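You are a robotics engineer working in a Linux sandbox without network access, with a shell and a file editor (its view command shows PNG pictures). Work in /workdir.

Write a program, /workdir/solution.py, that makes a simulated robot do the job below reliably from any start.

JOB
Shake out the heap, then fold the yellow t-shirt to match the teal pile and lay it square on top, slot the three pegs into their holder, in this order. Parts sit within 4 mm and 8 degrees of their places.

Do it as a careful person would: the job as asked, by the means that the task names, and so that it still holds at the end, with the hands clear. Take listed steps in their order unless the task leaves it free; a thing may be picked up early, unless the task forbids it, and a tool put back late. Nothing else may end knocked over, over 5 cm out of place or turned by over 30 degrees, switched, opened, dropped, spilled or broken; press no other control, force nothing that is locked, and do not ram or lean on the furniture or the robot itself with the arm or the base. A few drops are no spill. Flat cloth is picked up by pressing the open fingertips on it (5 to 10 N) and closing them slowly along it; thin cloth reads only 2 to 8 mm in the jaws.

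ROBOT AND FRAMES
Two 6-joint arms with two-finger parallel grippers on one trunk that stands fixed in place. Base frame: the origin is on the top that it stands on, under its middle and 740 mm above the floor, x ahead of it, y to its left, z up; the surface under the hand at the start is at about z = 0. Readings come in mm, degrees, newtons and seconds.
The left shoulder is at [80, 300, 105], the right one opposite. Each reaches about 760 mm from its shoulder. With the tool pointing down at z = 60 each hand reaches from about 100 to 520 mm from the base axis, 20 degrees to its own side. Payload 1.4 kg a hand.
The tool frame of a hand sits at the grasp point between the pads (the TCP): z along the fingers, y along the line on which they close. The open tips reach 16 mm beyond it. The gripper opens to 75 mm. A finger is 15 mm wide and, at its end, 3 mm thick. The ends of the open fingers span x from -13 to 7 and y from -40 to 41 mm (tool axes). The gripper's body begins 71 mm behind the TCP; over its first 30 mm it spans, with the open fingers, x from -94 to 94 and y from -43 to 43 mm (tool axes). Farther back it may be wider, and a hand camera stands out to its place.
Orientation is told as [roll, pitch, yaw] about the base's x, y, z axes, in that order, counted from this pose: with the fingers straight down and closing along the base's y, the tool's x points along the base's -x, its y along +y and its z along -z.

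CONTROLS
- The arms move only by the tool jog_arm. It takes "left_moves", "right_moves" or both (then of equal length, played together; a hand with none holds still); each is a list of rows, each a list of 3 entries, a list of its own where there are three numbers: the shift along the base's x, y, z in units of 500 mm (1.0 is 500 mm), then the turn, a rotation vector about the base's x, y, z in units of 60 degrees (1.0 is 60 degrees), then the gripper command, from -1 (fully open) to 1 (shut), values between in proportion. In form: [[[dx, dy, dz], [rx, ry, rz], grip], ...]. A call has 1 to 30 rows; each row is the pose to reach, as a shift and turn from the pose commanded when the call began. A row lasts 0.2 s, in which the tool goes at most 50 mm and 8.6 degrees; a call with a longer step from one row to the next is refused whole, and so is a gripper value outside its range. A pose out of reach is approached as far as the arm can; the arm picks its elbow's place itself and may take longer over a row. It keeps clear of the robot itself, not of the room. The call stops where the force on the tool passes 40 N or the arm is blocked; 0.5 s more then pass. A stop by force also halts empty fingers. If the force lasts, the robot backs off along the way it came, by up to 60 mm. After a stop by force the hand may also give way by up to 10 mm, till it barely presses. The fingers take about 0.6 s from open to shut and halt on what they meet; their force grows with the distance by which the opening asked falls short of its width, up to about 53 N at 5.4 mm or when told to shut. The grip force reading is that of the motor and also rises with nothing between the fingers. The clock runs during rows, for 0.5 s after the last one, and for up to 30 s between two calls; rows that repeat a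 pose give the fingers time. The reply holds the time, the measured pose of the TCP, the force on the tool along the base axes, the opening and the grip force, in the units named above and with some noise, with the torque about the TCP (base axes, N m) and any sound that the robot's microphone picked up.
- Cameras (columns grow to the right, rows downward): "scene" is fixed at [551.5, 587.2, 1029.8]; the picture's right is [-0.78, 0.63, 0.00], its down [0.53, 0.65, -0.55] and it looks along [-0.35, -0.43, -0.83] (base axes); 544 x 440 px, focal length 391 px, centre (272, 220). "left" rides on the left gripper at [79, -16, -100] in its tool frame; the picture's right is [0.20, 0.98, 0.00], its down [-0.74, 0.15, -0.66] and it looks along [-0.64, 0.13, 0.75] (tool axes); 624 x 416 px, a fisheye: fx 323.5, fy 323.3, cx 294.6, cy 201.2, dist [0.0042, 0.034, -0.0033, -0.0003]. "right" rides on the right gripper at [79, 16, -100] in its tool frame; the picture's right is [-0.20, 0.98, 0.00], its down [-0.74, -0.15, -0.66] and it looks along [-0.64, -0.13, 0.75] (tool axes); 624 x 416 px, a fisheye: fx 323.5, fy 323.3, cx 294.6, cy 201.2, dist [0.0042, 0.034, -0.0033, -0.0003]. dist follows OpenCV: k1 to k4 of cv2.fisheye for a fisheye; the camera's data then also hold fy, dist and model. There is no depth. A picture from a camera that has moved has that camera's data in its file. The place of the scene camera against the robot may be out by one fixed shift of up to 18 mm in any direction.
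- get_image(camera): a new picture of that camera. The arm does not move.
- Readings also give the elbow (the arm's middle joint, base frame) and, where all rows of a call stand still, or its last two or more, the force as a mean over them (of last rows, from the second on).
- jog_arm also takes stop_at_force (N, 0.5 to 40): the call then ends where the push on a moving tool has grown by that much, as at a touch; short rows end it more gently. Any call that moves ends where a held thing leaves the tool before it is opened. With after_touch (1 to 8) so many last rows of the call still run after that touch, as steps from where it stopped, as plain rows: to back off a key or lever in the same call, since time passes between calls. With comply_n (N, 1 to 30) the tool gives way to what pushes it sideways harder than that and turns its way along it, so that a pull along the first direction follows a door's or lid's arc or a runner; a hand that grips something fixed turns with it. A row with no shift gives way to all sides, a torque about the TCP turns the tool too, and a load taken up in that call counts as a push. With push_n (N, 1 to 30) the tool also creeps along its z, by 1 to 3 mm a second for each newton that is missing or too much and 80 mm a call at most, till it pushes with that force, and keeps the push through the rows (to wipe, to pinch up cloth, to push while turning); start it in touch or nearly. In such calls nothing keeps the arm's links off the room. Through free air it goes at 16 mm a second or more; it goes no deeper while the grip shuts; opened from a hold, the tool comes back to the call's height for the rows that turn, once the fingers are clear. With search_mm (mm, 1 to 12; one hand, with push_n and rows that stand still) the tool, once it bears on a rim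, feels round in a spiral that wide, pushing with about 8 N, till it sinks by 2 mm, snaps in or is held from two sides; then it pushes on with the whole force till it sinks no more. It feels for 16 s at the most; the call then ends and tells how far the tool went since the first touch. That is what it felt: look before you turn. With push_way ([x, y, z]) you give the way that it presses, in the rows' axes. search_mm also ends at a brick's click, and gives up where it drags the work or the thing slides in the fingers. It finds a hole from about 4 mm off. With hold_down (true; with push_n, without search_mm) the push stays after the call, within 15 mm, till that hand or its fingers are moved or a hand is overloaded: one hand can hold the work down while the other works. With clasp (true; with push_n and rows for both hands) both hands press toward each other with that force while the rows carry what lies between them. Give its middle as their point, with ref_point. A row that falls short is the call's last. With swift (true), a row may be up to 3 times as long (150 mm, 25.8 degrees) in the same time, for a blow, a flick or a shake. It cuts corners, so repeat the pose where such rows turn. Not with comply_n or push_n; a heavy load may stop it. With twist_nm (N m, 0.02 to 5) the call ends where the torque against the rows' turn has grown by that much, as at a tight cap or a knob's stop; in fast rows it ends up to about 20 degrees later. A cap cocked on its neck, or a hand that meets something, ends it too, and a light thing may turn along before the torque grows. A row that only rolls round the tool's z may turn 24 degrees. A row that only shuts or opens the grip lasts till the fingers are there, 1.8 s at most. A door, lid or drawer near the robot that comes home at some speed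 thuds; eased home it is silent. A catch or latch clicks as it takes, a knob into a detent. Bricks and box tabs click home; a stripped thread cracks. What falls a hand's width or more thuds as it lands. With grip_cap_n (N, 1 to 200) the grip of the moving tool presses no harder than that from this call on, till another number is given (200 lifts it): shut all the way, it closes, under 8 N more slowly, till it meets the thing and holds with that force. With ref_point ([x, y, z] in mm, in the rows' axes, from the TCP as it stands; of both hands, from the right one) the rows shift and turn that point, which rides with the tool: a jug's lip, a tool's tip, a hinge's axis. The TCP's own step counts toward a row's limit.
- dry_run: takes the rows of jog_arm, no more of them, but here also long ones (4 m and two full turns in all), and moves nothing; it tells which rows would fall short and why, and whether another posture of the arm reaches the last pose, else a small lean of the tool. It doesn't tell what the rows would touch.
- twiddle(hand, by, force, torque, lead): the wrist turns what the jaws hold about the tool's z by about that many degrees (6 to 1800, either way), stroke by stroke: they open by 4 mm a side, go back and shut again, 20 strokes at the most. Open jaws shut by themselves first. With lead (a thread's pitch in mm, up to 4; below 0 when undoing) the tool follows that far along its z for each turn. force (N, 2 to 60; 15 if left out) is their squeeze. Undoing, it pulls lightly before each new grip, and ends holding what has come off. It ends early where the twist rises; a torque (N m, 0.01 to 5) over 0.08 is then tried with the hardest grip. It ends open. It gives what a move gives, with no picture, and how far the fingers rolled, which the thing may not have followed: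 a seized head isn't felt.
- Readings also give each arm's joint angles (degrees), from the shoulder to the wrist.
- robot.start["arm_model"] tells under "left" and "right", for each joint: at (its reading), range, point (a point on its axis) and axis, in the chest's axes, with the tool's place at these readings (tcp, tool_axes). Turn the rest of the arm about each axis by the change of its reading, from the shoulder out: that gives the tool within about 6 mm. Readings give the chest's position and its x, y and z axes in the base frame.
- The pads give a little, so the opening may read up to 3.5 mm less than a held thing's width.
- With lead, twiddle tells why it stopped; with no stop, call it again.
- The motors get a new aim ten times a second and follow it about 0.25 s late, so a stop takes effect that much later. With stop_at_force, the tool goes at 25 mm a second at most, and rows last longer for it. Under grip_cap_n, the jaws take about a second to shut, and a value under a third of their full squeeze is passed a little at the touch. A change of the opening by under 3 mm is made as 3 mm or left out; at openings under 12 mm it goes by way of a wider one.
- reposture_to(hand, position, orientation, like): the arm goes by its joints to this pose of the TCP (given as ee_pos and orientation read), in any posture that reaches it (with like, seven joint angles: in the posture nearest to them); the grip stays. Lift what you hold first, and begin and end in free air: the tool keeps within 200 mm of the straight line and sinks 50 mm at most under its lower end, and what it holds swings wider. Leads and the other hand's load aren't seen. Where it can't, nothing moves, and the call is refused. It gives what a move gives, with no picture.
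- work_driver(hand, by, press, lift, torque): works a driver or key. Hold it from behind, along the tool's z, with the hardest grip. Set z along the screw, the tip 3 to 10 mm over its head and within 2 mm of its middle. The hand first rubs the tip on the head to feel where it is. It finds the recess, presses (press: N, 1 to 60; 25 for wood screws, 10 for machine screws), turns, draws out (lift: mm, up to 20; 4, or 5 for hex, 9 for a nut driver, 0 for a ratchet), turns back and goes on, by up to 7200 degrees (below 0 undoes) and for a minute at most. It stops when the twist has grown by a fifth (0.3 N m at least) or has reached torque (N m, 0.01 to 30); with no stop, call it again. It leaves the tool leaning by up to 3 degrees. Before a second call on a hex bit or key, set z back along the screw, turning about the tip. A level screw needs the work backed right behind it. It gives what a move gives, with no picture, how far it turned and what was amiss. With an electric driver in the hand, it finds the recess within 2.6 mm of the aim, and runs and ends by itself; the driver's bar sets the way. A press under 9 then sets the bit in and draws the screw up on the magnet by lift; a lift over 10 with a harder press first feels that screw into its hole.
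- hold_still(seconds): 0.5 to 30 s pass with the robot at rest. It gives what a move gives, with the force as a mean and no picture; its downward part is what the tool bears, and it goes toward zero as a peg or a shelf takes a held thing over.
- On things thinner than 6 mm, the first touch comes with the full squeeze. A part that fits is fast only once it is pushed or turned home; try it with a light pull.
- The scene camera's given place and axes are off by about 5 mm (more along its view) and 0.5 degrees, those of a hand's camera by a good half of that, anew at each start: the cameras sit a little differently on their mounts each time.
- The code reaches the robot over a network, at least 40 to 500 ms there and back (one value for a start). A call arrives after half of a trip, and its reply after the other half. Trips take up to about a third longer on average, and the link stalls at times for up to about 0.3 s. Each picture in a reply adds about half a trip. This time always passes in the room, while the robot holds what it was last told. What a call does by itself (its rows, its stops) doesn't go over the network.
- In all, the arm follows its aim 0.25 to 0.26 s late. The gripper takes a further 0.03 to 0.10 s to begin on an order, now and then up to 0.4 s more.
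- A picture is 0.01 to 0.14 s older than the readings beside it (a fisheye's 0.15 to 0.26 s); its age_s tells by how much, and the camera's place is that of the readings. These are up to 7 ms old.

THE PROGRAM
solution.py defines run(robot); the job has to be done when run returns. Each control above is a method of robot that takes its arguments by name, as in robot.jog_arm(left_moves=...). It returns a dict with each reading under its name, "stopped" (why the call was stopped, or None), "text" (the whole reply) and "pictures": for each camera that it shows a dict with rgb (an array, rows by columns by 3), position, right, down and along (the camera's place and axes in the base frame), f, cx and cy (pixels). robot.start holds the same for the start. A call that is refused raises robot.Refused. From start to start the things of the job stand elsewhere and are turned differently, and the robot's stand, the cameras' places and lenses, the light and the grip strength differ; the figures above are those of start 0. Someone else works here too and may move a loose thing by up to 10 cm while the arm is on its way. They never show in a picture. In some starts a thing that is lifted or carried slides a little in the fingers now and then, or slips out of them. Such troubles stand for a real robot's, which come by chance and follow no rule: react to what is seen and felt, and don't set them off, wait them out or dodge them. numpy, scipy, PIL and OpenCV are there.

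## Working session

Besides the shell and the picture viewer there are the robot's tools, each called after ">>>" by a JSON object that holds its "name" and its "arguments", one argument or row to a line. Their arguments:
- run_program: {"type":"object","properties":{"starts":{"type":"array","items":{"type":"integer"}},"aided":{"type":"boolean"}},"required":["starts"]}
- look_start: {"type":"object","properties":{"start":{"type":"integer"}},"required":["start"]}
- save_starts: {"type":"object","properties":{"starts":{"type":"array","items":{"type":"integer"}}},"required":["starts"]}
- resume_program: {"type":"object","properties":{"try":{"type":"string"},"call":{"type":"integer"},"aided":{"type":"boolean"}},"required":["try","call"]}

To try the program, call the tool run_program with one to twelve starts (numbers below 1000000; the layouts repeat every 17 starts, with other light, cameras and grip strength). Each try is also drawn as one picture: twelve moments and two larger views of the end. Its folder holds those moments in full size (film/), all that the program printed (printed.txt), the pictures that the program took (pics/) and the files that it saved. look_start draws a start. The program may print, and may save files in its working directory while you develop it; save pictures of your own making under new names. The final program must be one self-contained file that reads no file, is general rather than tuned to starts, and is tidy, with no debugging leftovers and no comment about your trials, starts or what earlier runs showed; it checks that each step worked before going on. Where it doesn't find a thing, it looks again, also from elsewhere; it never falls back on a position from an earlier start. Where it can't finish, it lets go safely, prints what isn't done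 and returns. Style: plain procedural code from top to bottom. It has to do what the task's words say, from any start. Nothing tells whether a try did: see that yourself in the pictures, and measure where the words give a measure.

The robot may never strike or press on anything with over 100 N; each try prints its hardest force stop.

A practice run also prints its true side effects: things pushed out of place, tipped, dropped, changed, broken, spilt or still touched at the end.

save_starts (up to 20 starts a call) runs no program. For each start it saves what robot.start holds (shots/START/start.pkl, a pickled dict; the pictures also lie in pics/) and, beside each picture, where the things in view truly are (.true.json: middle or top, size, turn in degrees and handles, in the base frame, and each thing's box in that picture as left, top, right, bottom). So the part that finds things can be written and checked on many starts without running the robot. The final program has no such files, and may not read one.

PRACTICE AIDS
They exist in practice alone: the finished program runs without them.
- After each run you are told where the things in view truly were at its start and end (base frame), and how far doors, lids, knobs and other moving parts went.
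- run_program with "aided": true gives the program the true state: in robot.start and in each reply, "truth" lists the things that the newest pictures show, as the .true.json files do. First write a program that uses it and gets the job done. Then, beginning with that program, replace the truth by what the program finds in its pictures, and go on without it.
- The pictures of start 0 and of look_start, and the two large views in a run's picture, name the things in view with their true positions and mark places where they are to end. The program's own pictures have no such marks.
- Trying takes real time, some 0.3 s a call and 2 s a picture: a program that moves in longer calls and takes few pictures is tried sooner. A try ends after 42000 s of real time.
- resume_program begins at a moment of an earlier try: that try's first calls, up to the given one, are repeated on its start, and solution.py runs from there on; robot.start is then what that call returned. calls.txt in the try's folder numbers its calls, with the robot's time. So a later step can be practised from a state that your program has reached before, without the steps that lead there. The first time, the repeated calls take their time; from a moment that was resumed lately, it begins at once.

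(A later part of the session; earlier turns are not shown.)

```bash
cd /workdir; cat src/a_arm.py src/b_see.py
```

```text
import re
from itertools import product

import cv2
import numpy as np
from scipy.ndimage import map_coordinates
from scipy.optimize import least_squares
from scipy.spatial.transform import Rotation as Rot

HANDS = ("left", "right")
SIDE = {"left": 1, "right": -1}
OTHER = {"left": "right", "right": "left"}
BASE = {"left": np.array([60.0, 300.0]), "right": np.array([60.0, -300.0])}
TOOL_DOWN = np.diag([-1.0, 1.0, -1.0])
TIP = np.array([-3.0, 0.0, 16.0])  # middle of the fingertips, in the tool frame
WRIST_TO_TIP = TIP + [43.5, 0, 166.5]
UP = np.array([0.0, 0.0, 1.0])
AHEAD = np.array([1.0, 0.0])
JOINT_RANGE = np.array([[-140, -84, 28, -83, -83, -113], [140, 114, 168, 83, 83, 113]])
# Balls that stand for the left arm (the right one mirrors y): link, centre in the link's frame, radius.
BALLS = np.array([
    [0, 0, 0, 137, 64], [0, 0, -10, 262, 58], [1, 0, -5, 70, 39], [1, 0, -5, 125, 25], [1, 0, -7, 180, 24],
    [1, -5, -19, 265, 22], [2, 0, -25, 49, 20], [2, -78, 0, 79, 30], [2, -35, 0, 79, 25], [3, 7, -13, 36, 20],
    [4, 8, 0, -83, 30], [4, -82, -38, -92, 14], [4, -88, 35, -92, 12], [4, 81, -23, -135, 14],
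    [4, 70, 26, -98, 10], [4, -45, 0, -100, 25], [4, 3, 0, -10, 14]])
RADII = BALLS[:, 4]
ALONG_EDGE = (1, 0.12, 0.12)  # cloth bends freely about the fingertips' edge, the tool's x
SAME_SLOPE = ((0.15, 1, 0.15), (0.15, 1, 0.15), (0.15, 13, 0.15))  # the jaws close as steeply as asked
SAME_FACING = ((0.2, 0.1, 0.1), (0.5, 8, 0.5), (0.2, 0.1, 0.1))  # what hangs from the jaws keeps facing the robot
# Usual errors and their spread: of the six joints and the hand's droop (degrees), then of a camera's mount
# (shifts in mm, turns in degrees).
ARM_ERRORS = np.array([[0, 0.2, 0.3, 0.9, 0, 0, 1.3, 0, 0, 0, 0, 0, 0],
                       [1.3, 0.5, 0.6, 1.8, 1.7, 2, 0.3, 1.5, 1.5, 1.5, 0.3, 0.3, 0.3]])
SCENE_ERRORS = np.array([[0, 0, 0, 0, 0, 0], [10, 10, 10, 0.4, 0.4, 0.5]])
ERRORS = {"left": ARM_ERRORS, "right": ARM_ERRORS, "scene": SCENE_ERRORS}
PATIENCE = 800  # seconds after which the shirt is not shaken any more

state = {}  # the robot, its newest readings and their errors, the openings asked of the jaws and what they pinch


class Setback(Exception):
    """A step did not work out."""


TROUBLE = (Setback, ValueError, IndexError)  # the last two arise where a picture shows too little of a thing


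# ---------------------------------------------------------------- geometry

def unit(v):
    v = np.asarray(v, float)
    return v / (np.linalg.norm(v) + 1e-12)


def at(p, z):
    return np.array([p[0], p[1], z], float)


def left_of(d):
    return np.array([-d[1], d[0]])


def angle(d):
    return np.degrees(np.arctan2(d[1], d[0]))


def heading(degrees):
    return np.array([np.cos(np.radians(degrees)), np.sin(np.radians(degrees))])


def turn(axis, degrees):
    """Rotations about one axis."""
    return Rot.from_rotvec(np.multiply.outer(np.radians(degrees), unit(axis))).as_matrix()


def tilt(lean):
    """Turn that leans the fingertips along `lean`, by its length in degrees."""
    return turn([lean[1], -lean[0], 0], np.hypot(*lean))


def tool(yaw, lean=(0, 0)):
    return tilt(lean) @ turn(UP, yaw) @ TOOL_DOWN


def axes_from(x, z):
    """Tool axes with this x, and z as near to the given one as that allows."""
    x = unit(x)
    z = unit(z - x * (x @ z))
    return np.column_stack([x, np.cross(z, x), z])


def turn_by(degrees):
    """The rotation with this rotation vector."""
    return cv2.Rodrigues(np.radians(degrees))[0]


def turn_between(Ra, Rb):
    return np.degrees(Rot.from_matrix(Rb @ Ra.T).as_rotvec())


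def between(a, b, t):
    """The pose a share t of the way from a to b. A pose is (place of the fingertips, tool axes as columns)."""
    return a[0] + (b[0] - a[0]) * t, turn_by(turn_between(a[1], b[1]) * t) @ a[1]


# ---------------------------------------------------------------- arm model

def joints(hand, p, R):
    """Joint angles for a pose or a stack of poses. Beyond reach the elbow bends backward."""
    wrist = p - R @ WRIST_TO_TIP - at(BASE[hand], 105)
    swing = np.arctan2(wrist[..., 1], wrist[..., 0])
    cos, sin = np.cos(swing)[..., None], np.sin(swing)[..., None]
    out, left, up = cos * R[..., 0, :] + sin * R[..., 1, :], cos * R[..., 1, :] - sin * R[..., 0, :], R[..., 2, :]
    pitch = np.arctan2(out[..., 2], up[..., 2]) % (2 * np.pi)
    r = np.hypot(wrist[..., 0], wrist[..., 1]) - 20 - 73.9 * np.sin(pitch)
    h = wrist[..., 2] - 73.9 * np.cos(pitch)
    c = (r * r + h * h - 264 ** 2 - 252.2 ** 2) / (2 * 264 * 252.2)
    bend = np.arccos(np.clip(c, -1, 1)) - np.maximum(0, c - 1)
    shoulder = np.arctan2(r, h) - np.arctan2(252.2 * np.sin(bend), 264 + 252.2 * np.cos(bend))
    elbow = bend + np.radians(13.77)
    x = out * np.cos(pitch)[..., None] - up * np.sin(pitch)[..., None]
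    return np.degrees(np.stack([swing, shoulder, elbow, pitch - shoulder - elbow,
                                np.arcsin(np.clip(left[..., 2], -1, 1)), np.arctan2(-x[..., 1], x[..., 0])], -1))


def frames(hand, q):
    """Origins and axes of the links for a stack of joint angles; the last one is the tool's pose."""
    x, y, z = np.eye(3)
    swing = turn(z, q[:, 0])
    upper, fore, wrist = [swing @ turn(y, a) for a in (q[:, 1], q[:, 1:3].sum(1) - 13.77, q[:, 1:4].sum(1))]
    neck = wrist @ turn(x, -q[:, 4])
    axes = [upper, fore, wrist, neck, neck @ turn(z, q[:, 5])]
    steps = [at(BASE[hand], 105) + 20 * swing @ x, 264 * upper @ z, 252.2 * fore @ z, 73.9 * wrist @ z,
             axes[4] @ WRIST_TO_TIP]
    return np.cumsum(steps, 0), np.array(axes)


def twists(hand, p, R, point):
    """How a point on the hand shifts and turns for one degree of each joint, and of the hand's droop."""
    origins, axes = [part[:, 0] for part in frames(hand, joints(hand, p, R)[None])]
    lines = np.array([UP, *[axes[0][:, 1]] * 3, -axes[2][:, 0], R[:, 2], np.cross(UP, R[:, 2])])
    pivots = np.array([at(BASE[hand], 0), *origins[[0, 1, 2, 3, 3, 2]]])
    return np.hstack([np.radians(np.cross(lines, point - pivots)), lines])


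def trued(hand, p, R, sign=1):
    """The true pose for a read one, or with a sign of -1 the other way round."""
    twist = sign * state["errors"][hand][:7] @ twists(hand, p, R, p)
    return p + twist[:3], turn_by(twist[3:]) @ R


def balls(hand, q):
    """Centres of the arm's balls, for each row of joint angles."""
    origins, axes = frames(hand, np.atleast_2d(q))
    link = BALLS[:, 0]
    return np.swapaxes(origins[link], 0, 1) + np.einsum("bnij,bj->nbi", axes[link], BALLS[:, 1:4] * [1, SIDE[hand], 1])


def gap(a, b):
    """Least distance between two arms, given by their balls."""
    return (np.linalg.norm(a[:, :, None] - b[:, None], axis=-1) - RADII[:, None] - RADII).min((1, 2))


def strain(hand, q, other, floor):
    """By how much postures break the joints' ranges or come too near the arm's own axis, the table,
    the trunk or the other arm."""
    own = balls(hand, q)
    shoulder, elbow, pitch = np.radians([q[:, 1], q[:, 1:3].sum(1) - 13.77, q[:, 1:4].sum(1)])
    excess = [
        (12 - 264 * np.sin(shoulder) - 252.2 * np.sin(elbow) - 73.9 * np.sin(pitch)) / 4,
        np.maximum(JOINT_RANGE[0] - q, q - JOINT_RANGE[1]).max(1),
        np.minimum(q[:, 2] - 123, q[:, 2] + 0.35 * q[:, 3] - 146),
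        (50 - q[:, 2]) / 12,
        (floor + 6 + RADII - own[..., 2])[:, :-1].max(1),
        (58 + RADII - np.linalg.norm(own[..., :2], axis=-1)).max(1),
        (105 + RADII - np.linalg.norm(own - at(BASE[OTHER[hand]], 50), axis=-1)).max(1),
        np.zeros(len(q)) if other is None else (40 - gap(own, other)) / 2]
    return (np.maximum(0, excess) ** 2).sum(0)


def plan(wishes, care=1, floor=0, before=None):
    """Tool axes, as near to each hand's wish as the arms can take them.

    A wish is (places, axes). `care` weighs the errors of the axes' components (base axes by tool axes);
    `before` holds the poses just before, to whose joint angles the new ones keep close.
    """
    dice = np.random.default_rng(0)
    best = {h: (before or wishes)[h][1] for h in wishes}
    arms = {h: None if h in wishes else balls(h, joints(h, *pose(h))) for h in HANDS}
    total = {}
    for spread in (30, 22, 15, 10, 6, 3, 1.5):
        for h, (places, wish) in wishes.items():
            turns = Rot.from_rotvec(dice.normal(0, spread, (120 if before else 500, 3)), degrees=True).as_matrix()
            R = np.concatenate([[best[h], wish], turns @ best[h]])
            cost = ((R - wish) ** 2 * care).sum((1, 2))
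            for p in np.atleast_2d(places):
                q = joints(h, p, R)
                cost += strain(h, q, arms[OTHER[h]], floor) / 30 + (np.maximum(0, abs(q[:, 4]) - 55) / 50) ** 2
            if before:
                cost += (((q - joints(h, *before[h])) / 55) ** 4).sum(1)
            best[h], arms[h], total[h] = R[cost.argmin()], balls(h, q[cost.argmin()]), cost.min()
    return best, sum(total.values())


def planned(stations, care, floor=0):
    """Stations (dicts of the hands' wished poses), cut short and given axes that the arms can take."""
    done = [{h: pose(h) for h in stations[0]}]
    for a, b in zip(done[:1] + list(stations), stations):
        steps = 1 + int(max(max(np.linalg.norm(b[h][0] - a[h][0]) / 70,
                                np.linalg.norm(turn_between(a[h][1], b[h][1])) / 25) for h in b))
        for t in np.linspace(0, 1, steps + 1)[1:]:
            wishes = {h: between(a[h], b[h], t) for h in b}
            axes, cost = plan(wishes, care, floor, done[-1])
            done.append({h: (wishes[h][0], axes[h]) for h in b})
            trace(done[-1], wishes, cost)  #dbg
    return done[1:]


# ---------------------------------------------------------------- moving

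def time_left():
    return PATIENCE - state["readings"]["time_s"]


def reading(hand, name):
    return state["readings"][hand + "_" + name]


def read_pose(hand):
    R = Rot.from_euler("xyz", reading(hand, "orientation"), degrees=True).as_matrix() @ TOOL_DOWN
    return np.array(reading(hand, "ee_pos"), float) + R @ TIP, R


def pose(hand):
    return trued(hand, *read_pose(hand))


def rows_between(a, b, step, degrees):
    """How many rows of at most this step and turn lie between two stations (dicts of the hands' poses)."""
    return max(max(np.linalg.norm(b[h][0] - b[h][1] @ TIP - a[h][0] + a[h][1] @ TIP) / step,
                   np.linalg.norm(turn_between(a[h][1], b[h][1])) / degrees) for h in a)


def play(rows, **options):
    """Play each hand's rows of (place, axes, opening); tells why they were stopped, if they were.

    A row that an arm cannot take ends a call. The next call then leads on to the row behind it.
    """
    origin, pace = {h: pose(h) for h in rows}, 3 if options.get("swift") else 1
    while all(rows.values()):
        lead = int(rows_between(origin, {h: own[0] for h, own in rows.items()}, 47 * pace, 8 * pace))
        call = {h: [*[(*between(origin[h], own[0], (k + 1) / (lead + 1)), own[0][2]) for k in range(lead)], *own][:30]
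                for h, own in rows.items()}
        moves = {}
        for hand, own in call.items():
            p0, R0 = trued(hand, *origin[hand], -1)
            moves[hand + "_moves"] = []
            for place, axes, opening in own:
                p, R = trued(hand, place, axes, -1)
                moves[hand + "_moves"].append([((p - R @ TIP - p0 + R0 @ TIP) / 500).tolist(),
                                               (turn_between(R0, R) / 60).tolist(),
                                               float(np.clip(1 - opening / 37.5, -1, 1))])
                state["opening"][hand] = opening
        try:
            reply = state["readings"] = state["robot"].jog_arm(**moves, **options)
        except state["robot"].Refused as refusal:
            state["readings"] = state["robot"].hold_still(seconds=0.5)
            log('REFUSED', refusal)  #dbg
            return str(refusal)
        note(call)  #dbg
        if reply["stopped"]:
            state["opening"].update({h: 10 for h in rows if h + " hand): the held thing left" in reply["stopped"]})
            return reply["stopped"]
        short = re.search(r"out of reach.*?row (\d+)", reply["text"])
        origin = {h: pose(h) if short else call[h][-1][:2] for h in rows}
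        rows = {h: own[max(1, (int(short[1]) if short else 30) - lead):] for h, own in rows.items()}
    return None


def go(*stations, step=44, opening=None, wait=0, rest=0, **options):
    """Straight moves through stations (dicts of the hands' poses), in rows of at most `step` mm,
    with `wait` rows at the first station and `rest` rows at the last."""
    path = [{h: pose(h) for h in stations[0]}, *stations]
    degrees = 20 if options.get("swift") else 7.5
    total = np.cumsum([0] + [1e-6 + rows_between(a, b, step, degrees) for a, b in zip(path, path[1:])])
    marks = np.interp(np.linspace(0, total[-1], int(total[-1]) + 2)[1:], total, np.arange(len(path)))
    rows = {h: [] for h in path[0]}
    for mark in sorted([*marks, *[1] * wait, *[marks[-1]] * rest]):
        i = min(int(mark), len(path) - 2)
        for h, own in rows.items():
            own.append((*between(path[i][h], path[i + 1][h], mark - i),
                        state["opening"][h] if opening is None else opening))
    return play(rows, **options)


def shifted(hands, shift):
    """The hands' poses, moved by one shift."""
    return {h: (pose(h)[0] + shift, pose(h)[1]) for h in hands}


def fly(goals, above=120, opening=None, most_strain=np.inf):
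    """Quick moves of empty hands by their joints at a safe height, one after the other where they would meet."""
    ends = [{h: pose(h) for h in goals}, goals]
    if max(np.linalg.norm((goals[h][0] - pose(h)[0])[:2]) + np.linalg.norm(turn_between(goals[h][1], pose(h)[1]))
           for h in goals) < 50:
        return go(goals, opening=opening, rest=1)
    raised = []
    for end in ends:
        wishes = {h: (at(p, max(p[2], above)), R) for h, (p, R) in end.items()}
        axes = plan(wishes, floor=above - 40)[0]
        raised.append({h: (wishes[h][0], axes[h]) for h in goals})
    first, last = [{h: joints(h, *end.get(h, pose(h))) for h in HANDS} for end in raised]
    t = np.linspace(0, 1, 25)
    routes = []
    for share, lead in ((1, "left"), (0.7, "left"), (0.7, "right"), (0.5, "left"), (0.5, "right")):
        q = {h: first[h] + np.outer(np.clip((t if h == lead else t - 1 + share) / share, 0, 1), last[h] - first[h])
             for h in HANDS}
        routes.append((sum(strain(h, q[h], balls(OTHER[h], q[OTHER[h]]), 0).max() for h in goals) - 40 * share, q))
    log('  fly', [round(r[0]) for r in routes])  #dbg
    cost, route = min(routes, key=lambda r: r[0])
    if cost > most_strain:
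        raise Setback("the arms are in each other's way")
    tools = {h: [part[-1] for part in frames(h, q)] for h, q in route.items()}
    middle = [{h: (at(tools[h][0][i], max(tools[h][0][i][2], above)), tools[h][1][i]) for h in goals}
              for i in range(len(t))]
< truncated lines 326-363 >
...points):
    axes = np.array([picture["right"], picture["down"], picture["along"]], float)
    q = (points - picture["position"]) @ axes.T
    if "dist" in picture:
        r = np.hypot(q[..., 0], q[..., 1]) + 1e-9
        theta = np.arctan2(r, q[..., 2])
        scale = theta * np.polyval(list(picture["dist"])[::-1] + [1], theta ** 2) / r
    else:
        scale = 1 / np.maximum(q[..., 2], 1)
    return (picture["cx"] + picture["f"] * q[..., 0] * scale,
            picture["cy"] + picture.get("fy", picture["f"]) * q[..., 1] * scale)


def grid(centre, half, step, along=AHEAD):
    """Places on the table, row by row along `along`; `half` is the half length and half width."""
    s, t = np.meshgrid(*[np.arange(-v, v + step / 2, step) for v in np.broadcast_to(half, 2)], indexing="ij")
    return np.asarray(centre[:2], float) + s[..., None] * along + t[..., None] * left_of(along)


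def sample(picture, points):
    """The picture's colours at a grid of points; black where it does not show them."""
    u, v = project(picture, points)
    smooth = cv2.GaussianBlur(np.asarray(picture["rgb"], np.float32), (0, 0), 0.6)
    return cv2.remap(smooth, u.astype(np.float32), v.astype(np.float32), cv2.INTER_LINEAR)


def top_view(picture, places, z):
    return sample(picture, np.dstack([places, np.full(places.shape[:2], float(z))]))


def disc(pixels):
    return cv2.getStructuringElement(cv2.MORPH_ELLIPSE, (int(pixels) | 1, int(pixels) | 1))


def morph(mask, operation, pixels):
    return cv2.morphologyEx(mask.astype(np.uint8), operation, disc(pixels)) > 0


def yellowness(view):
    r, g, b = view[..., 0], view[..., 1], view[..., 2]
    return np.where(r > g - 12, (g - b - 0.7 * (r - g)) / (g + 60), 0)


def yellow(view, step, least=0.11):
    """Yellow cloth, with the narrow highlights on it that the camera shows as white."""
    cloth = yellowness(view) > np.where(view[..., 2] < view[..., 1] / 2, 0.11, least)
    white = (view[..., :2].min(-1) > 246) & ~cloth
    narrow = white & ~morph(morph(white, cv2.MORPH_OPEN, 24 / step), cv2.MORPH_DILATE, 16 / step)
    return cloth | (narrow & morph(cloth, cv2.MORPH_DILATE, 20 / step))


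def deep_yellow(view, step):
    """The same, without the pale wood of the board under the pile."""
    return yellow(view, step, 0.165)


def teal(view, step):
    r, g, b = view[..., 0], view[..., 1], view[..., 2]
    return (g - r > 0.13 * (g + 40)) & (b - r > 0.72 * (g - r))


def pieces(mask, places, weight=1.0):
    """The places of each connected part of a mask, holes included; the weightiest comes first."""
    step = np.linalg.norm(places[0, 1] - places[0, 0])
    mask, weight, found = morph(mask, cv2.MORPH_OPEN, 4 / step), np.broadcast_to(weight, mask.shape), []
    for outline in cv2.findContours(mask.astype(np.uint8), cv2.RETR_EXTERNAL, cv2.CHAIN_APPROX_NONE)[0]:
        if cv2.contourArea(outline) * step ** 2 > 120:
            found.append(cv2.drawContours(np.zeros(mask.shape, np.uint8), [outline], -1, 1, -1) > 0)
    return [places[inside] for inside in sorted(found, key=lambda inside: -weight[inside].sum())]


def patches(picture, colour, centre, half, step, heights):
    """Points of the table under each thing of a colour that fills these heights; the largest comes first."""
    places = grid(centre, half, step)
    views = [top_view(picture, places, z) for z in heights]
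    weight = np.clip(yellowness(views[0]) - 0.15, 0.001, 0.1) if colour is yellow else 1.0
    return pieces(np.all([colour(view, step) for view in views], 0), places, weight)


def in_view(picture, hand, places, z):
    """Which places a hand's picture shows, clear of its own fingers."""
    p, R = pose(hand)
    free = np.zeros(np.shape(picture["rgb"]), np.float32)
    free[2:-90, 2:-2] = 1
    for side in (1, -1):
        corners = [(x, side * (reading(hand, "grip_width") / 2 + y), depth) for depth, width, thickness in
                   ((2, 10, 5), (-35, 15, 12), (-75, 22, 28)) for x in (-width, width) for y in (-4, thickness)]
        pixels = np.column_stack(project(picture, p + np.array(corners) @ R.T)).astype(np.int32)
        cv2.fillConvexPoly(free, cv2.convexHull(pixels), (0, 0, 0))
    return top_view(dict(picture, rgb=free), places, z)[..., 0] > 0.99


def raster(points, centre, half, step, along=AHEAD):
    """Which cells of a grid hold points."""
    mask = np.zeros(grid(centre, half, step).shape[:2], bool)
    cells = np.int32(np.floor(((points - centre[:2]) @ np.column_stack([along, left_of(along)]) + half) / step + 0.51))
    cells = cells[((cells >= 0) & (cells < mask.shape)).all(1)]
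    mask[cells[:, 0], cells[:, 1]] = True
    return mask


def offset(picture, hand, colour, heights, outline, p, guess):
    """By how much a hand's picture shows a known outline shifted around p, and how well the two agree then."""
    step, half, reach = 2.5, 100, 45
    places = grid(p + guess, half, step)
    seen = np.all([colour(top_view(picture, places, z), step) for z in heights], 0)
    weight = np.exp(-((places - p - guess) ** 2).sum(-1) / 2 / 55 ** 2)
    weight *= np.all([in_view(picture, hand, places, z) for z in heights], 0)
    known = raster(outline, p, half + reach, step)
    agreed = cv2.matchTemplate(np.float32(2 * known - 1), np.float32((2 * seen - 1) * weight), cv2.TM_CCORR)
    agreed /= weight.sum() + 1
    shifts = -grid((0, 0), reach, step)
    best = np.unravel_index((agreed - (shifts ** 2).sum(-1) / 150 ** 2).argmax(), agreed.shape)
    return guess + shifts[best], agreed[best] * ((seen * weight).sum() > 0.015 * weight.sum())


def footprint(*search):
    return (patches(*search) + [np.zeros((0, 2))])[0]


def nearby(points, p, radius):
    return points[np.linalg.norm(points - p[:2], axis=1) < radius]


def tip_of(points, out):
    reach = points @ out
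    return points[reach > reach.max() - 3].mean(0)


def corner_of(points, side, end):
    """Where a thing's side and end meet; `side` and `end` point outward, at right angles."""
    p = tip_of(points, unit(side + end))
    for _ in range(2):
        back, inward = (p - points) @ end, (p - points) @ side
        along_side = points[(back > 12) & (back < 36)]
        along_end = points[(inward > 6) & (inward < 32)]
        if min(len(along_side), len(along_end)) < 10:
            break
        p = side * np.percentile(along_side @ side, 99) + end * np.percentile(along_end @ end, 99)
    return p


def farthest_pair(points):
    hull = cv2.convexHull(points.astype(np.float32))[:, 0].astype(float)
    apart = np.linalg.norm(hull[:, None] - hull, axis=-1)
    return hull[list(np.unravel_index(apart.argmax(), apart.shape))]


def box_of(points, toward=AHEAD):
    """Middle, axis (the one nearest to `toward`), length and width of the tightest box."""
    centre, _, degrees = cv2.minAreaRect(points.astype(np.float32))
    axis = max((heading(degrees + k) for k in (0, 90, 180, 270)), key=lambda d: d @ toward)
    return np.array(centre), axis, np.ptp(points @ axis), np.ptp(points @ left_of(axis))


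def see_shirt(thick=6):
    """The shirt's footprint in the scene camera, with the arms out of the way."""
    park()
    points = footprint(look("scene"), yellow, (350, 60), (300, 560), 2, (thick / 2,))
    if len(points) < 2000:
        raise Setback("the yellow shirt is not in sight")
    return points


def camera_mount(hand):
    """Where the hand's camera sits, and its axes (right, down, along) as rows, in the tool frame."""
    picture, (p, R) = state["readings"]["pictures"][hand], read_pose(hand)
    return R.T @ (picture["position"] - p), np.array([picture[name] for name in ("right", "down", "along")]) @ R


def look_down(hand, target, height, roll=0, beside=False):
    """A picture from as nearly straight above `target` as the hand's camera gets, with the wrist rolled
    by about so many degrees. The target shows between the open fingers, or beside the nearly shut ones."""
    mount, axes = state["mount"][hand]
    sight, out = unit(([0.7, -0.18, 1] if beside else [0, -0.15, 1]) @ axes), unit(target[:2] - BASE[hand])
    other = balls(OTHER[hand], joints(OTHER[hand], *pose(OTHER[hand])))
    options = []
    for back, aside in product(range(-80, 400, 40), (0, -60, 60)):
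        eye = target + at(left_of(out) * aside - out * back, height)
        R = turn(target - eye, np.arange(0, 360, 10)) @ Rot.align_vectors([unit(target - eye)], [sight])[0].as_matrix()
        p = eye - R @ mount
        q = joints(hand, p, R)
        cost = np.hypot(back, aside) + 0.3 * abs(q[:, 5] - roll) + 10 * strain(hand, q, other, 60)
        options.append((cost.min(), p[cost.argmin()], R[cost.argmin()]))
    _, p, R = min(options, key=lambda o: o[0])
    fly({hand: (p, R)}, above=min(170, p[2]), opening=13 if beside else 75)
    go(shifted([hand], 0))
    return look(hand)


def sharpened(points):
    """The shirt's footprint from the scene camera, corrected wherever the right hand's camera sees it from above."""
    centre, z = box_of(points)[0], 8
    picture, places, rough = look_down("right", at(centre, z), 330), grid(centre, 280, 2), raster(points, centre, 280, 2)
    close = yellow(top_view(picture, places, z), 2) & morph(rough, cv2.MORPH_DILATE, 41)
    found = pieces(np.where(in_view(picture, "right", places, z), close, rough), places)
    if not found or len(found[0]) < 0.6 * len(points):
        raise Setback("the cloth is not where it was seen")
    return found[0]


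def see_folded(colour, centre, z):
    """The footprint of a folded shirt as the right hand sees it from high above, and that picture."""
    picture = look_down("right", at(centre, z), 400, beside=True)
    points = footprint(picture, colour, centre, 200, 2, (z,))
    if len(points) < 5000:
        raise Setback("the cloth is not where it was seen")
    return points, picture


def outline_of(points, centre, axis):
    """How far a folded shirt's edges lie from a centre, ahead along the axis, left, behind and right;
    and by how much anything sticks out beyond each."""
    edges, tips = [], []
    for out in (axis, left_of(axis), -axis, -left_of(axis)):
        s, bands = (points - centre) @ out, np.round((points - centre) @ left_of(out) / 8)
        profile = [s[bands == band].max() for band in np.unique(bands)]
        edges.append(np.percentile(profile, 65))
        tips.append(max(profile))
    return np.array(edges), np.subtract(tips, edges)


def neckline(picture, hand, centre, half, opening, z):
    """How clearly a hand's picture shows the front collar's arc, open toward `opening`, and where."""
    places = grid(centre, np.add(half, 70), 1, opening)
    view = top_view(picture, places, z)
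    cloth = morph(yellow(view, 1) & in_view(picture, hand, places, z), cv2.MORPH_ERODE, 9)
    shade = np.log(view[..., 1] + view[..., 2] + 20)
    s, t = np.mgrid[-12:13, -12:13]
    scores = []
    for depth in (42, 54, 66):
        lines = []
        for u in np.linspace(-0.9, 0.9, 11):
            normal = unit([1, -2 * u * depth / 55])
            across, along = (s * normal[0] + t * normal[1]) / 1.3, (s * normal[1] - t * normal[0]) / 4.5
            kernel = (across ** 2 - 1) * np.exp(-(across ** 2 + along ** 2) / 2)
            dark = cv2.dilate(cv2.filter2D(shade, -1, kernel - kernel.mean()) * cloth, disc(7))
            lines.append(np.roll(dark, (-round(depth * u * u), -round(55 * u)), (0, 1))[70:-70, 70:-70])
        scores.append(np.percentile(lines, 25, axis=0))
    score = np.max(scores, 0)
    return score.max(), places[70:-70, 70:-70][np.unravel_index(score.argmax(), score.shape)]


# ---------------------------------------------------------------- calibrating

EDGE_HEIGHT = 4  # of the outline of a flat shirt
# Views of the flat shirt: aim (from the hem, and toward the hand's side), the camera's height, the wrist's roll.
VIEWS = ((30, 110, 190, -70), (30, -110, 210, 70), (380, 110, 190, 70), (380, -110, 190, -70),
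         (200, 0, 330, 0), (60, 0, 230, 0))


def on_table(eye, sights):
    return eye + sights * (EDGE_HEIGHT - eye[2]) / sights[:, 2:]


def shirt_edge(picture, hand, centre):
    """Lines of sight to the shirt's outline in a hand's picture."""
    places = grid(centre, 330, 1.5)
    cloth = raster(footprint(picture, yellow, centre, 330, 1.5, (EDGE_HEIGHT,)), centre, 330, 1.5)
    edge = morph(cloth, cv2.MORPH_GRADIENT, 3) & morph(in_view(picture, hand, places, EDGE_HEIGHT), cv2.MORPH_ERODE, 9)
    sights = np.column_stack([places[edge], np.full(edge.sum(), EDGE_HEIGHT)])[::9] - picture["position"]
    return sights[-sights[:, 2] > 0.5 * np.linalg.norm(sights, axis=1)]


def fit_errors(outline, eye, views):
    """Further errors of the arms and cameras with which the hands' views of the shirt's edge fall on its outline
    as the scene camera shows it from `eye`, and the median distance that is left."""
    centre = outline.mean(0)
    inside = np.uint8(raster(outline, centre, 400, 2))
    distance = cv2.distanceTransform(1 - inside, cv2.DIST_L2, 0) - cv2.distanceTransform(inside, cv2.DIST_L2, 0)
    distance = 2 * cv2.GaussianBlur(np.float64(distance - 0.5 * np.sign(distance)), (0, 0), 1.5)

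    def errors_of(x):
        return {name: part * ERRORS[name][1] for name, part in zip(ERRORS, np.split(x[1:], [13, 26]))}

    def distances(x):
        errors, places = errors_of(x), []
        for hand, picture, sights in views:
            twist = errors[hand] @ picture["effects"]
            places.append(on_table(picture["position"] + twist[:3], sights @ turn_by(twist[3:]).T))
        seen = on_table(eye, (np.vstack(places) - eye - errors["scene"][:3]) @ turn_by(errors["scene"][3:]))
        return map_coordinates(distance, (seen[:, :2] - centre + 400).T / 2, order=1, mode="nearest") - 3 * x[0]

    x = np.zeros(33)
    for limit in (40, 12, 5):
        x = least_squares(lambda x: np.append(limit * np.tanh(distances(x) / limit) / 7, x), x, max_nfev=15).x
    log('  calibrated', 'grow', (3 * x[0]).round(1), 'left', np.percentile(abs(distances(x)), [50, 80, 95]).round(1), len(distances(x)))  #dbg
    return errors_of(x), np.median(abs(distances(x)))


def calibrate(hem, along):
    """Find the errors of the arms and cameras from views of the flat shirt's corners in many postures."""
    park()
    scene, views = look("scene"), []
    outline = footprint(scene, yellow, hem + along * 200, 400, 2, (EDGE_HEIGHT,))
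    for hand in HANDS:
        for s, t, height, roll in VIEWS:
            target = hem + along * s + left_of(along) * t * SIDE[hand]
            picture = look_down(hand, at(target, 0), height, roll * SIDE[hand])
            views.append((hand, picture, shirt_edge(picture, hand, hem + along * 200)))
        park()
    errors, left = fit_errors(outline, scene["position"], views)
    if left > 4:
        raise Setback("the cameras do not agree on where the shirt lies")
    state.update(errors={name: state["errors"][name] + errors[name] for name in errors}, calibrated=True)
    log('  errors', {k: v.round(1).tolist() for k, v in state['errors'].items()})  #dbg
```

```bash
cd /workdir; sed -n 322,345p src/a_arm.py; sed -n 1,20p src/b_see.py; cat src/c_cloth.py src/f_job.py
```

```text
        raise Setback("the arms are in each other's way")
    tools = {h: [part[-1] for part in frames(h, q)] for h, q in route.items()}
    middle = [{h: (at(tools[h][0][i], max(tools[h][0][i][2], above)), tools[h][1][i]) for h in goals}
              for i in range(len(t))]
    return go(*middle, goals, step=100, opening=opening, rest=1, swift=True)


def park(centre=(340, 0), radius=260, hands=HANDS):
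    """Put the arms where they hide least of a patch of the table from the scene camera."""
    eye = np.array(state["robot"].start["pictures"]["scene"]["position"], float)
    spots = np.array([at(centre + r * radius * heading(a), 0) for r in (0.5, 1) for a in range(0, 360, 15)])
    sight = (eye - spots) / np.linalg.norm(eye - spots, axis=1)[:, None]
    goals = {}
    for hand in hands:
        options = []
        for swing, r in product((70, 100, 130), (250, 380)):
            out = heading(SIDE[hand] * swing)
            goal = at(BASE[hand] + r * out, 150), tool(angle(out), out * 12)
            miss = np.linalg.norm(np.cross(balls(hand, joints(hand, *goal))[0, :, None] - spots, sight), axis=-1)
            options.append(((miss < np.maximum(RADII, 45)[:, None] + 25).any(0).sum() + swing / 100 + r / 1000, goal))
        goals[hand] = min(options, key=lambda o: o[0])[1]
    fly(goals, above=140)


# ---------------------------------------------------------------- seeing

def look(camera):
    """A new picture, with the camera's pose corrected for the errors known so far."""
    reply = state["robot"].get_image(camera=camera)
    picture = reply["pictures"][camera]
    eye, effects = np.array(picture["position"], float), np.eye(6)
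    if camera in HANDS:
        p, R = read_pose(camera)
        effects = np.vstack([twists(camera, p, R, eye), np.kron(np.eye(2), R.T)])
    twist = state["errors"][camera] @ effects
    axes = {name: turn_by(twist[3:]) @ picture[name] for name in ("right", "down", "along")}
    picture = dict(picture, position=eye + twist[:3], effects=effects, **axes)
    keep(camera, reply, picture)  #dbg
    return picture


def project(picture, points):
    axes = np.array([picture["right"], picture["down"], picture["along"]], float)
    q = (points - picture["position"]) @ axes.T
# ---------------------------------------------------------------- holding cloth

HOVER = 55  # how far the hand stands back to look at what it is to pinch


def held(hand):
    return state["opening"][hand] == 0 and reading(hand, "grip_width") > 0.3


def spot(outline, p, inward, depth, camera=None, floor=0):
    """A place to pinch, `depth` mm in from the point p on the edge of the cloth that covers `outline`
    (None for a place amid the cloth).

    `camera` is the side on which the hand's camera is to be, if it matters; `floor` is the height of what
    the cloth lies on.
    """
    return {"outline": outline, "seen": p, "inward": unit(inward), "depth": depth, "camera": camera, "floor": floor}


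def edge_spot(outline, corner, side, end, back, depth, slant=0, camera=None):
    """On the edge that faces `side`, `back` mm from its corner with the edge that faces `end`;
    the pinch goes in by `slant` degrees askew, toward the diagonal."""
    return spot(outline, corner - end * back, -heading(slant) @ [side, end], depth, camera)


def pinch_axes(spots, slope, before=None):
    """Tool axes for closing across each edge, with the inner fingertip raised by `slope` degrees."""
    options = []
    for turns in product((0, 180), repeat=len(spots)):
        wishes = {}
        for (h, s), extra in zip(spots.items(), turns):
            R = tool(angle(s["inward"]) + 90 + extra, s["inward"] * slope)
            if s["camera"] is None or R[:2, 0] @ s["camera"] > 0:
                wishes[h] = np.array([at(s["p"] - R[:2, 2] * HOVER / 2, HOVER), at(s["p"] - s["inward"] * 4, 8),
                                      at(s["p"] + s["inward"] * s["depth"], 3)]) + UP * s["floor"], R
        if len(wishes) == len(spots):
            options.append(plan(wishes, SAME_SLOPE, before=before))
    axes, cost = min(options, key=lambda o: o[1])
    trace({h: (at(s['p'], 3), axes[h]) for h, s in spots.items()}, None, cost)  #dbg
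    poses = over(spots, axes, 2)
    log('  room', round(cost, 1), gap(*[balls(h, joints(h, *poses.get(h, pose(h)))) for h in HANDS]).round())  #dbg
    if gap(*[balls(h, joints(h, *poses.get(h, pose(h)))) for h in HANDS]) < 5:
        raise Setback("the arms are in each other's way")
    return axes


def jaws(s, R):
    """The line from the outer to the inner fingertip for a pinch at this spot."""
    across = R[:, 1] * np.sign(R[:2, 1] @ s["inward"])
    return across * min(75, (s["depth"] + 14) / np.hypot(*across[:2]))


def sag(R):
    """How much lower than their middle the fingertips' corners are as the tool pitches."""
    return 10 * abs(R[2, 0])


def over(spots, axes, height, back=0):
    """Poses with the lower fingertip this high over each spot."""
    poses = {}
    for h, s in spots.items():
        R, line = axes[h], jaws(s, axes[h])
        middle = s["p"] + s["inward"] * s["depth"] - line[:2] / 2 - R[:2, 2] * back
        poses[h] = at(middle, s["floor"] + height + abs(line[2]) / 2 + sag(R)), R
    return poses


def correct(hand, s, thick):
    """Find a spot in its hand's picture: first the outline around it, then the very edge."""
    picture, heights = look(hand), (s["floor"] + thick / 2,)
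    shift, agreed = offset(picture, hand, yellow, heights, s["outline"], s["seen"], s["p"] - s["seen"])
    log('  refine', hand, s['seen'].round(), 'guess', (s['p'] - s['seen']).round(), 'shift', shift.round(), 'agreed', round(float(agreed), 2))  #dbg
    if agreed < 0.65:
        raise Setback("the cloth is not where it was seen")
    places = grid(s["seen"] + shift, (12, 6), 1, s["inward"])
    rows = yellow(top_view(picture, places, heights[0]), 1).mean(1) > 0.4
    if rows.any() and in_view(picture, hand, places[:rows.argmax() + 1], heights[0]).mean() > 0.7:
        s["seen"] = s["seen"] + s["inward"] * (rows.argmax() - 12)
        log('    snap', rows.argmax() - 12)  #dbg
    s["p"], s["camera"] = s["seen"] + shift, pose(hand)[1][:2, 0]


def aim(spots, thick, slope, above):
    """Bring the open hands over the spots and correct these by the hands' cameras; gives the tool axes."""
    axes = pinch_axes(spots, slope)
    for _ in range(3):
        state["opening"].update({h: np.linalg.norm(jaws(s, axes[h])) for h, s in spots.items()})
        fly(over(spots, axes, HOVER, HOVER / 2), above, most_strain=45)
        before = {h: s["p"] for h, s in spots.items()}
        for h, s in spots.items():
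            if s["outline"] is not None:
                correct(h, s, thick)
        moved = max(np.linalg.norm(s["p"] - before[h]) for h, s in spots.items())
        if moved > 5:
            axes = pinch_axes(spots, slope, {h: (at(s["p"], s["floor"]), axes[h]) for h, s in spots.items()})
        if moved < 30:
            break
    return axes


def pinch(spots, thick, slope, above, wait):
    """Set one fingertip inside each edge and sweep the edge against it with the other."""
    axes = aim(spots, thick, slope, above)
    go(over(spots, axes, thick + 16), over(spots, axes, 2), step=24)
    rows = {}
    for h, s in spots.items():
        (p, R), line = pose(h), jaws(s, axes[h])
        closing = line * [1, 1, -np.sign(line[2])] / 2
        rows[h] = [(p + closing * (1 - share), R, state["opening"][h] * share)
                   for share in (*[1] * wait, 0.8, 0.6, 0.4, 0.2, 0, 0)]
    play(rows, push_n=7, push_way=[0, 0, -1])
    state["grip"].update({h: dict(s, pose=pose(h)) for h, s in spots.items()})


def take(spots, thick=6, slope=6, above=110, least=0.8):
    """Pinch the cloth at these spots, deeper where a hand gets less than `least` mm of it."""
    spots = {h: dict(s, p=s["seen"]) for h, s in spots.items()}
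    for attempt in range(3):
        pinch(spots, thick, slope, above, 4 + 3 * attempt)
        spots = {h: dict(s, depth=s["depth"] + 7) for h, s in spots.items()
                 if not (least if attempt < 2 else 0.3) < reading(h, "grip_width") < 14}
        if not spots:
            return
        log('MISS', list(spots))  #dbg
        let_go({h: -s["inward"] * 20 for h, s in spots.items()})
    raise Setback("the fingers do not get hold of the cloth")


def carry(stations, care=ALONG_EDGE, floor=0, **options):
    """Move with cloth in the hands and check that it is still there; after a stop, cut on to later stations."""
    route = planned(stations, care, floor)
    for attempt in range(4):
        stopped = go(*route, **options)
        if not all(held(h) for h in route[0]):
            raise Setback("the cloth slipped from the fingers")
        away = [max(np.linalg.norm(p - pose(h)[0]) for h, (p, _) in station.items()) for station in route]
        if not stopped or (attempt and away[-1] < 40):
            return
        route = route[min(np.argmin(away) + attempt, len(route) - 1):]
    raise Setback("the arm was stopped: " + stopped)


def let_go(sweeps, gap=16):
    """Open the hands and brush the pinched edges flat, each along its sweep."""
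    raised = {h: (pose(h)[0] + UP * abs(pose(h)[1][2, 1]) * gap / 2, pose(h)[1]) for h in sweeps}
    route = planned([{h: (p + at(sweeps[h] * share, rise), R) for h, (p, R) in raised.items()}
                     for share, rise in ((1, 4), (1.3, 60))], 1)
    state["opening"].update({h: reading(h, "grip_width") + gap for h in sweeps})
    go(raised, *route, step=28, wait=3)


def draw_out(hand):
    """Lift the cloth that one hand holds, shake it loose and draw it out across the free table."""
    def over_table(share, z):
        return {hand: (np.array([330, 75 + SIDE[hand] * 220 * share, z]), tool(0))}

    park(hands=[OTHER[hand]])
    go(*planned([{hand: (at(pose(hand)[0], 430), pose(hand)[1])}, over_table(0, 450)], 0.3))
    p, R = pose(hand)
    play({hand: [(p - UP * drop, R, 0) for drop in (0, 70, 0, 70, 0)]}, swift=True)
    go(*planned([over_table(*place) for place in ((-0.9, 430), (-0.5, 250), (0.4, 80), (1, 20))], 0.3))
    let_go({hand: np.array([0, SIDE[hand] * 20])}, 30)


def put_down():
    """Let go with both hands; cloth that is in the air is laid on the table first."""
    lifting = [h for h in HANDS if held(h) and pose(h)[0][2] > 45][-1:]
    others = [h for h in HANDS if h not in lifting and state["opening"][h] < 30]
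    if others:
        let_go({h: np.zeros(2) for h in others}, 30)
    for hand in lifting:
        draw_out(hand)


def span():
    return np.linalg.norm(pose("left")[0] - pose("right")[0])


def midpoint():
    return (pose("left")[0] + pose("right")[0])[:2] / 2


def facing():
    """The heading at right angles to the line between the hands."""
    return angle(-left_of(pose("left")[0] - pose("right")[0]))


def tension():
    across = unit(pose("left")[0] - pose("right")[0])
    return (np.array(reading("right", "wrist_force")) - reading("left", "wrist_force")) @ across / 2


def follow(hand, rotation, lean=(0, 0)):
    """Tool axes that keep the fingertips' edge along the pinched cloth, turned by `rotation` since the pinch,
    and lean as near to the given way as that allows."""
    grip = state["grip"][hand]
    edge = at(left_of(grip["inward"]), 0)
    return axes_from(rotation @ edge * np.sign(edge @ grip["pose"][1][:, 0]), tool(0, lean)[:, 2])


def leaning(hand):
    z = pose(hand)[1][:, 2]
    return unit(z[:2]) * np.degrees(np.arccos(-z[2]))


def pair(centre, z, yaw):
    """Both hands as far apart as they pinched, about a centre, and turned with the cloth to face `yaw`."""
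    left, right = [state["grip"][h]["pose"][0] for h in HANDS]
    line, half = at(left_of(heading(yaw)), 0), np.linalg.norm(left - right) / 2 + 2
    swing = turn(UP, angle(line) - angle(left - right))
    return {h: (at(centre, z) + SIDE[h] * half * line, follow(h, swing)) for h in HANDS}


def fold(goals, out, rise, lean, brush):
    """Turn the held cloth over, like a page, and let go of it at each hand's goal; `out` points from the fold
    toward the hands. These roll with the cloth and end with their tips leaning toward it by `lean` degrees."""
    hinge = at(left_of(out), 0)
    inward = {h: (turn(hinge, 180) @ at(state["grip"][h]["inward"], 0))[:2] for h in goals}
    stations = [{} for _ in range(10)]
    for h, goal in goals.items():
        start = pose(h)[0]
        height = rise * np.linalg.norm(goal - start) / 2 + 10
        log('  fold', h, 'start', start.round(), 'goal', goal.round())  #dbg
        for station, t in zip(stations, np.linspace(0.1, 1, 10)):
            station[h] = (start + (goal - start) * (1 - np.cos(np.pi * t)) / 2 + UP * height * np.sin(np.pi * t),
                          follow(h, turn(hinge, -180 * t), leaning(h) * (1 - t) + inward[h] * lean * t))
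    carry(stations, step=34)
    let_go({h: -brush * inward[h] for h in goals})


# ---------------------------------------------------------------- the job

ATTEMPTS = 5
NEAT = 1.08  # the fault up to which the shirt stays on the pile
ANEW = 230  # seconds that it takes to get a folded shirt flat again


def fold_and_stack(width):
    """One attempt at the shirt, from the heap to the pile."""
    hem, along = shake_out()
    if not state["calibrated"]:
        calibrate(hem, along)
    points, along = fold_sides(hem, along, width)
    points, picture = fold_in_half(points, along)
    if fold_fault(points, picture, 18) > 1.5 * NEAT and time_left() > ANEW:
        raise Setback("the fold does not match the pile")
    stack(points, along)
    fault = stack_fault()
    log('  FAULT', round(fault, 2))  #dbg
    if fault > NEAT:
        raise Setback("the shirt does not lie neatly on the pile")


def do_shirt():
    """Fold the shirt onto the pile, and begin anew where that has not come out neat."""
    centre, _, _, width = see_pile()
    for attempt in range(1, ATTEMPTS + 1):
        try:
            if attempt > 1:
                undo()
            choose_lane(centre)
            return fold_and_stack(width - 14)
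        except TROUBLE as trouble:
            log('FAILED', repr(trouble))  #dbg
            put_down()
            if attempt == ATTEMPTS or time_left() < ANEW:
                raise
            print("Beginning anew, as", trouble)


def run(robot):
    state.update(robot=robot, readings=robot.start, opening={h: 75 for h in HANDS}, grip={}, shaken=False,
                 calibrated=False, errors={name: usual for name, (usual, _) in ERRORS.items()})
    state["mount"] = {h: camera_mount(h) for h in HANDS}
    for name, step in (("the shirt", do_shirt), ("the pegs", slot_pegs)):
        try:
            step()
            print("Done:", name)
        except TROUBLE as trouble:
            print("Not done:", name, "-", trouble)
    park()
```

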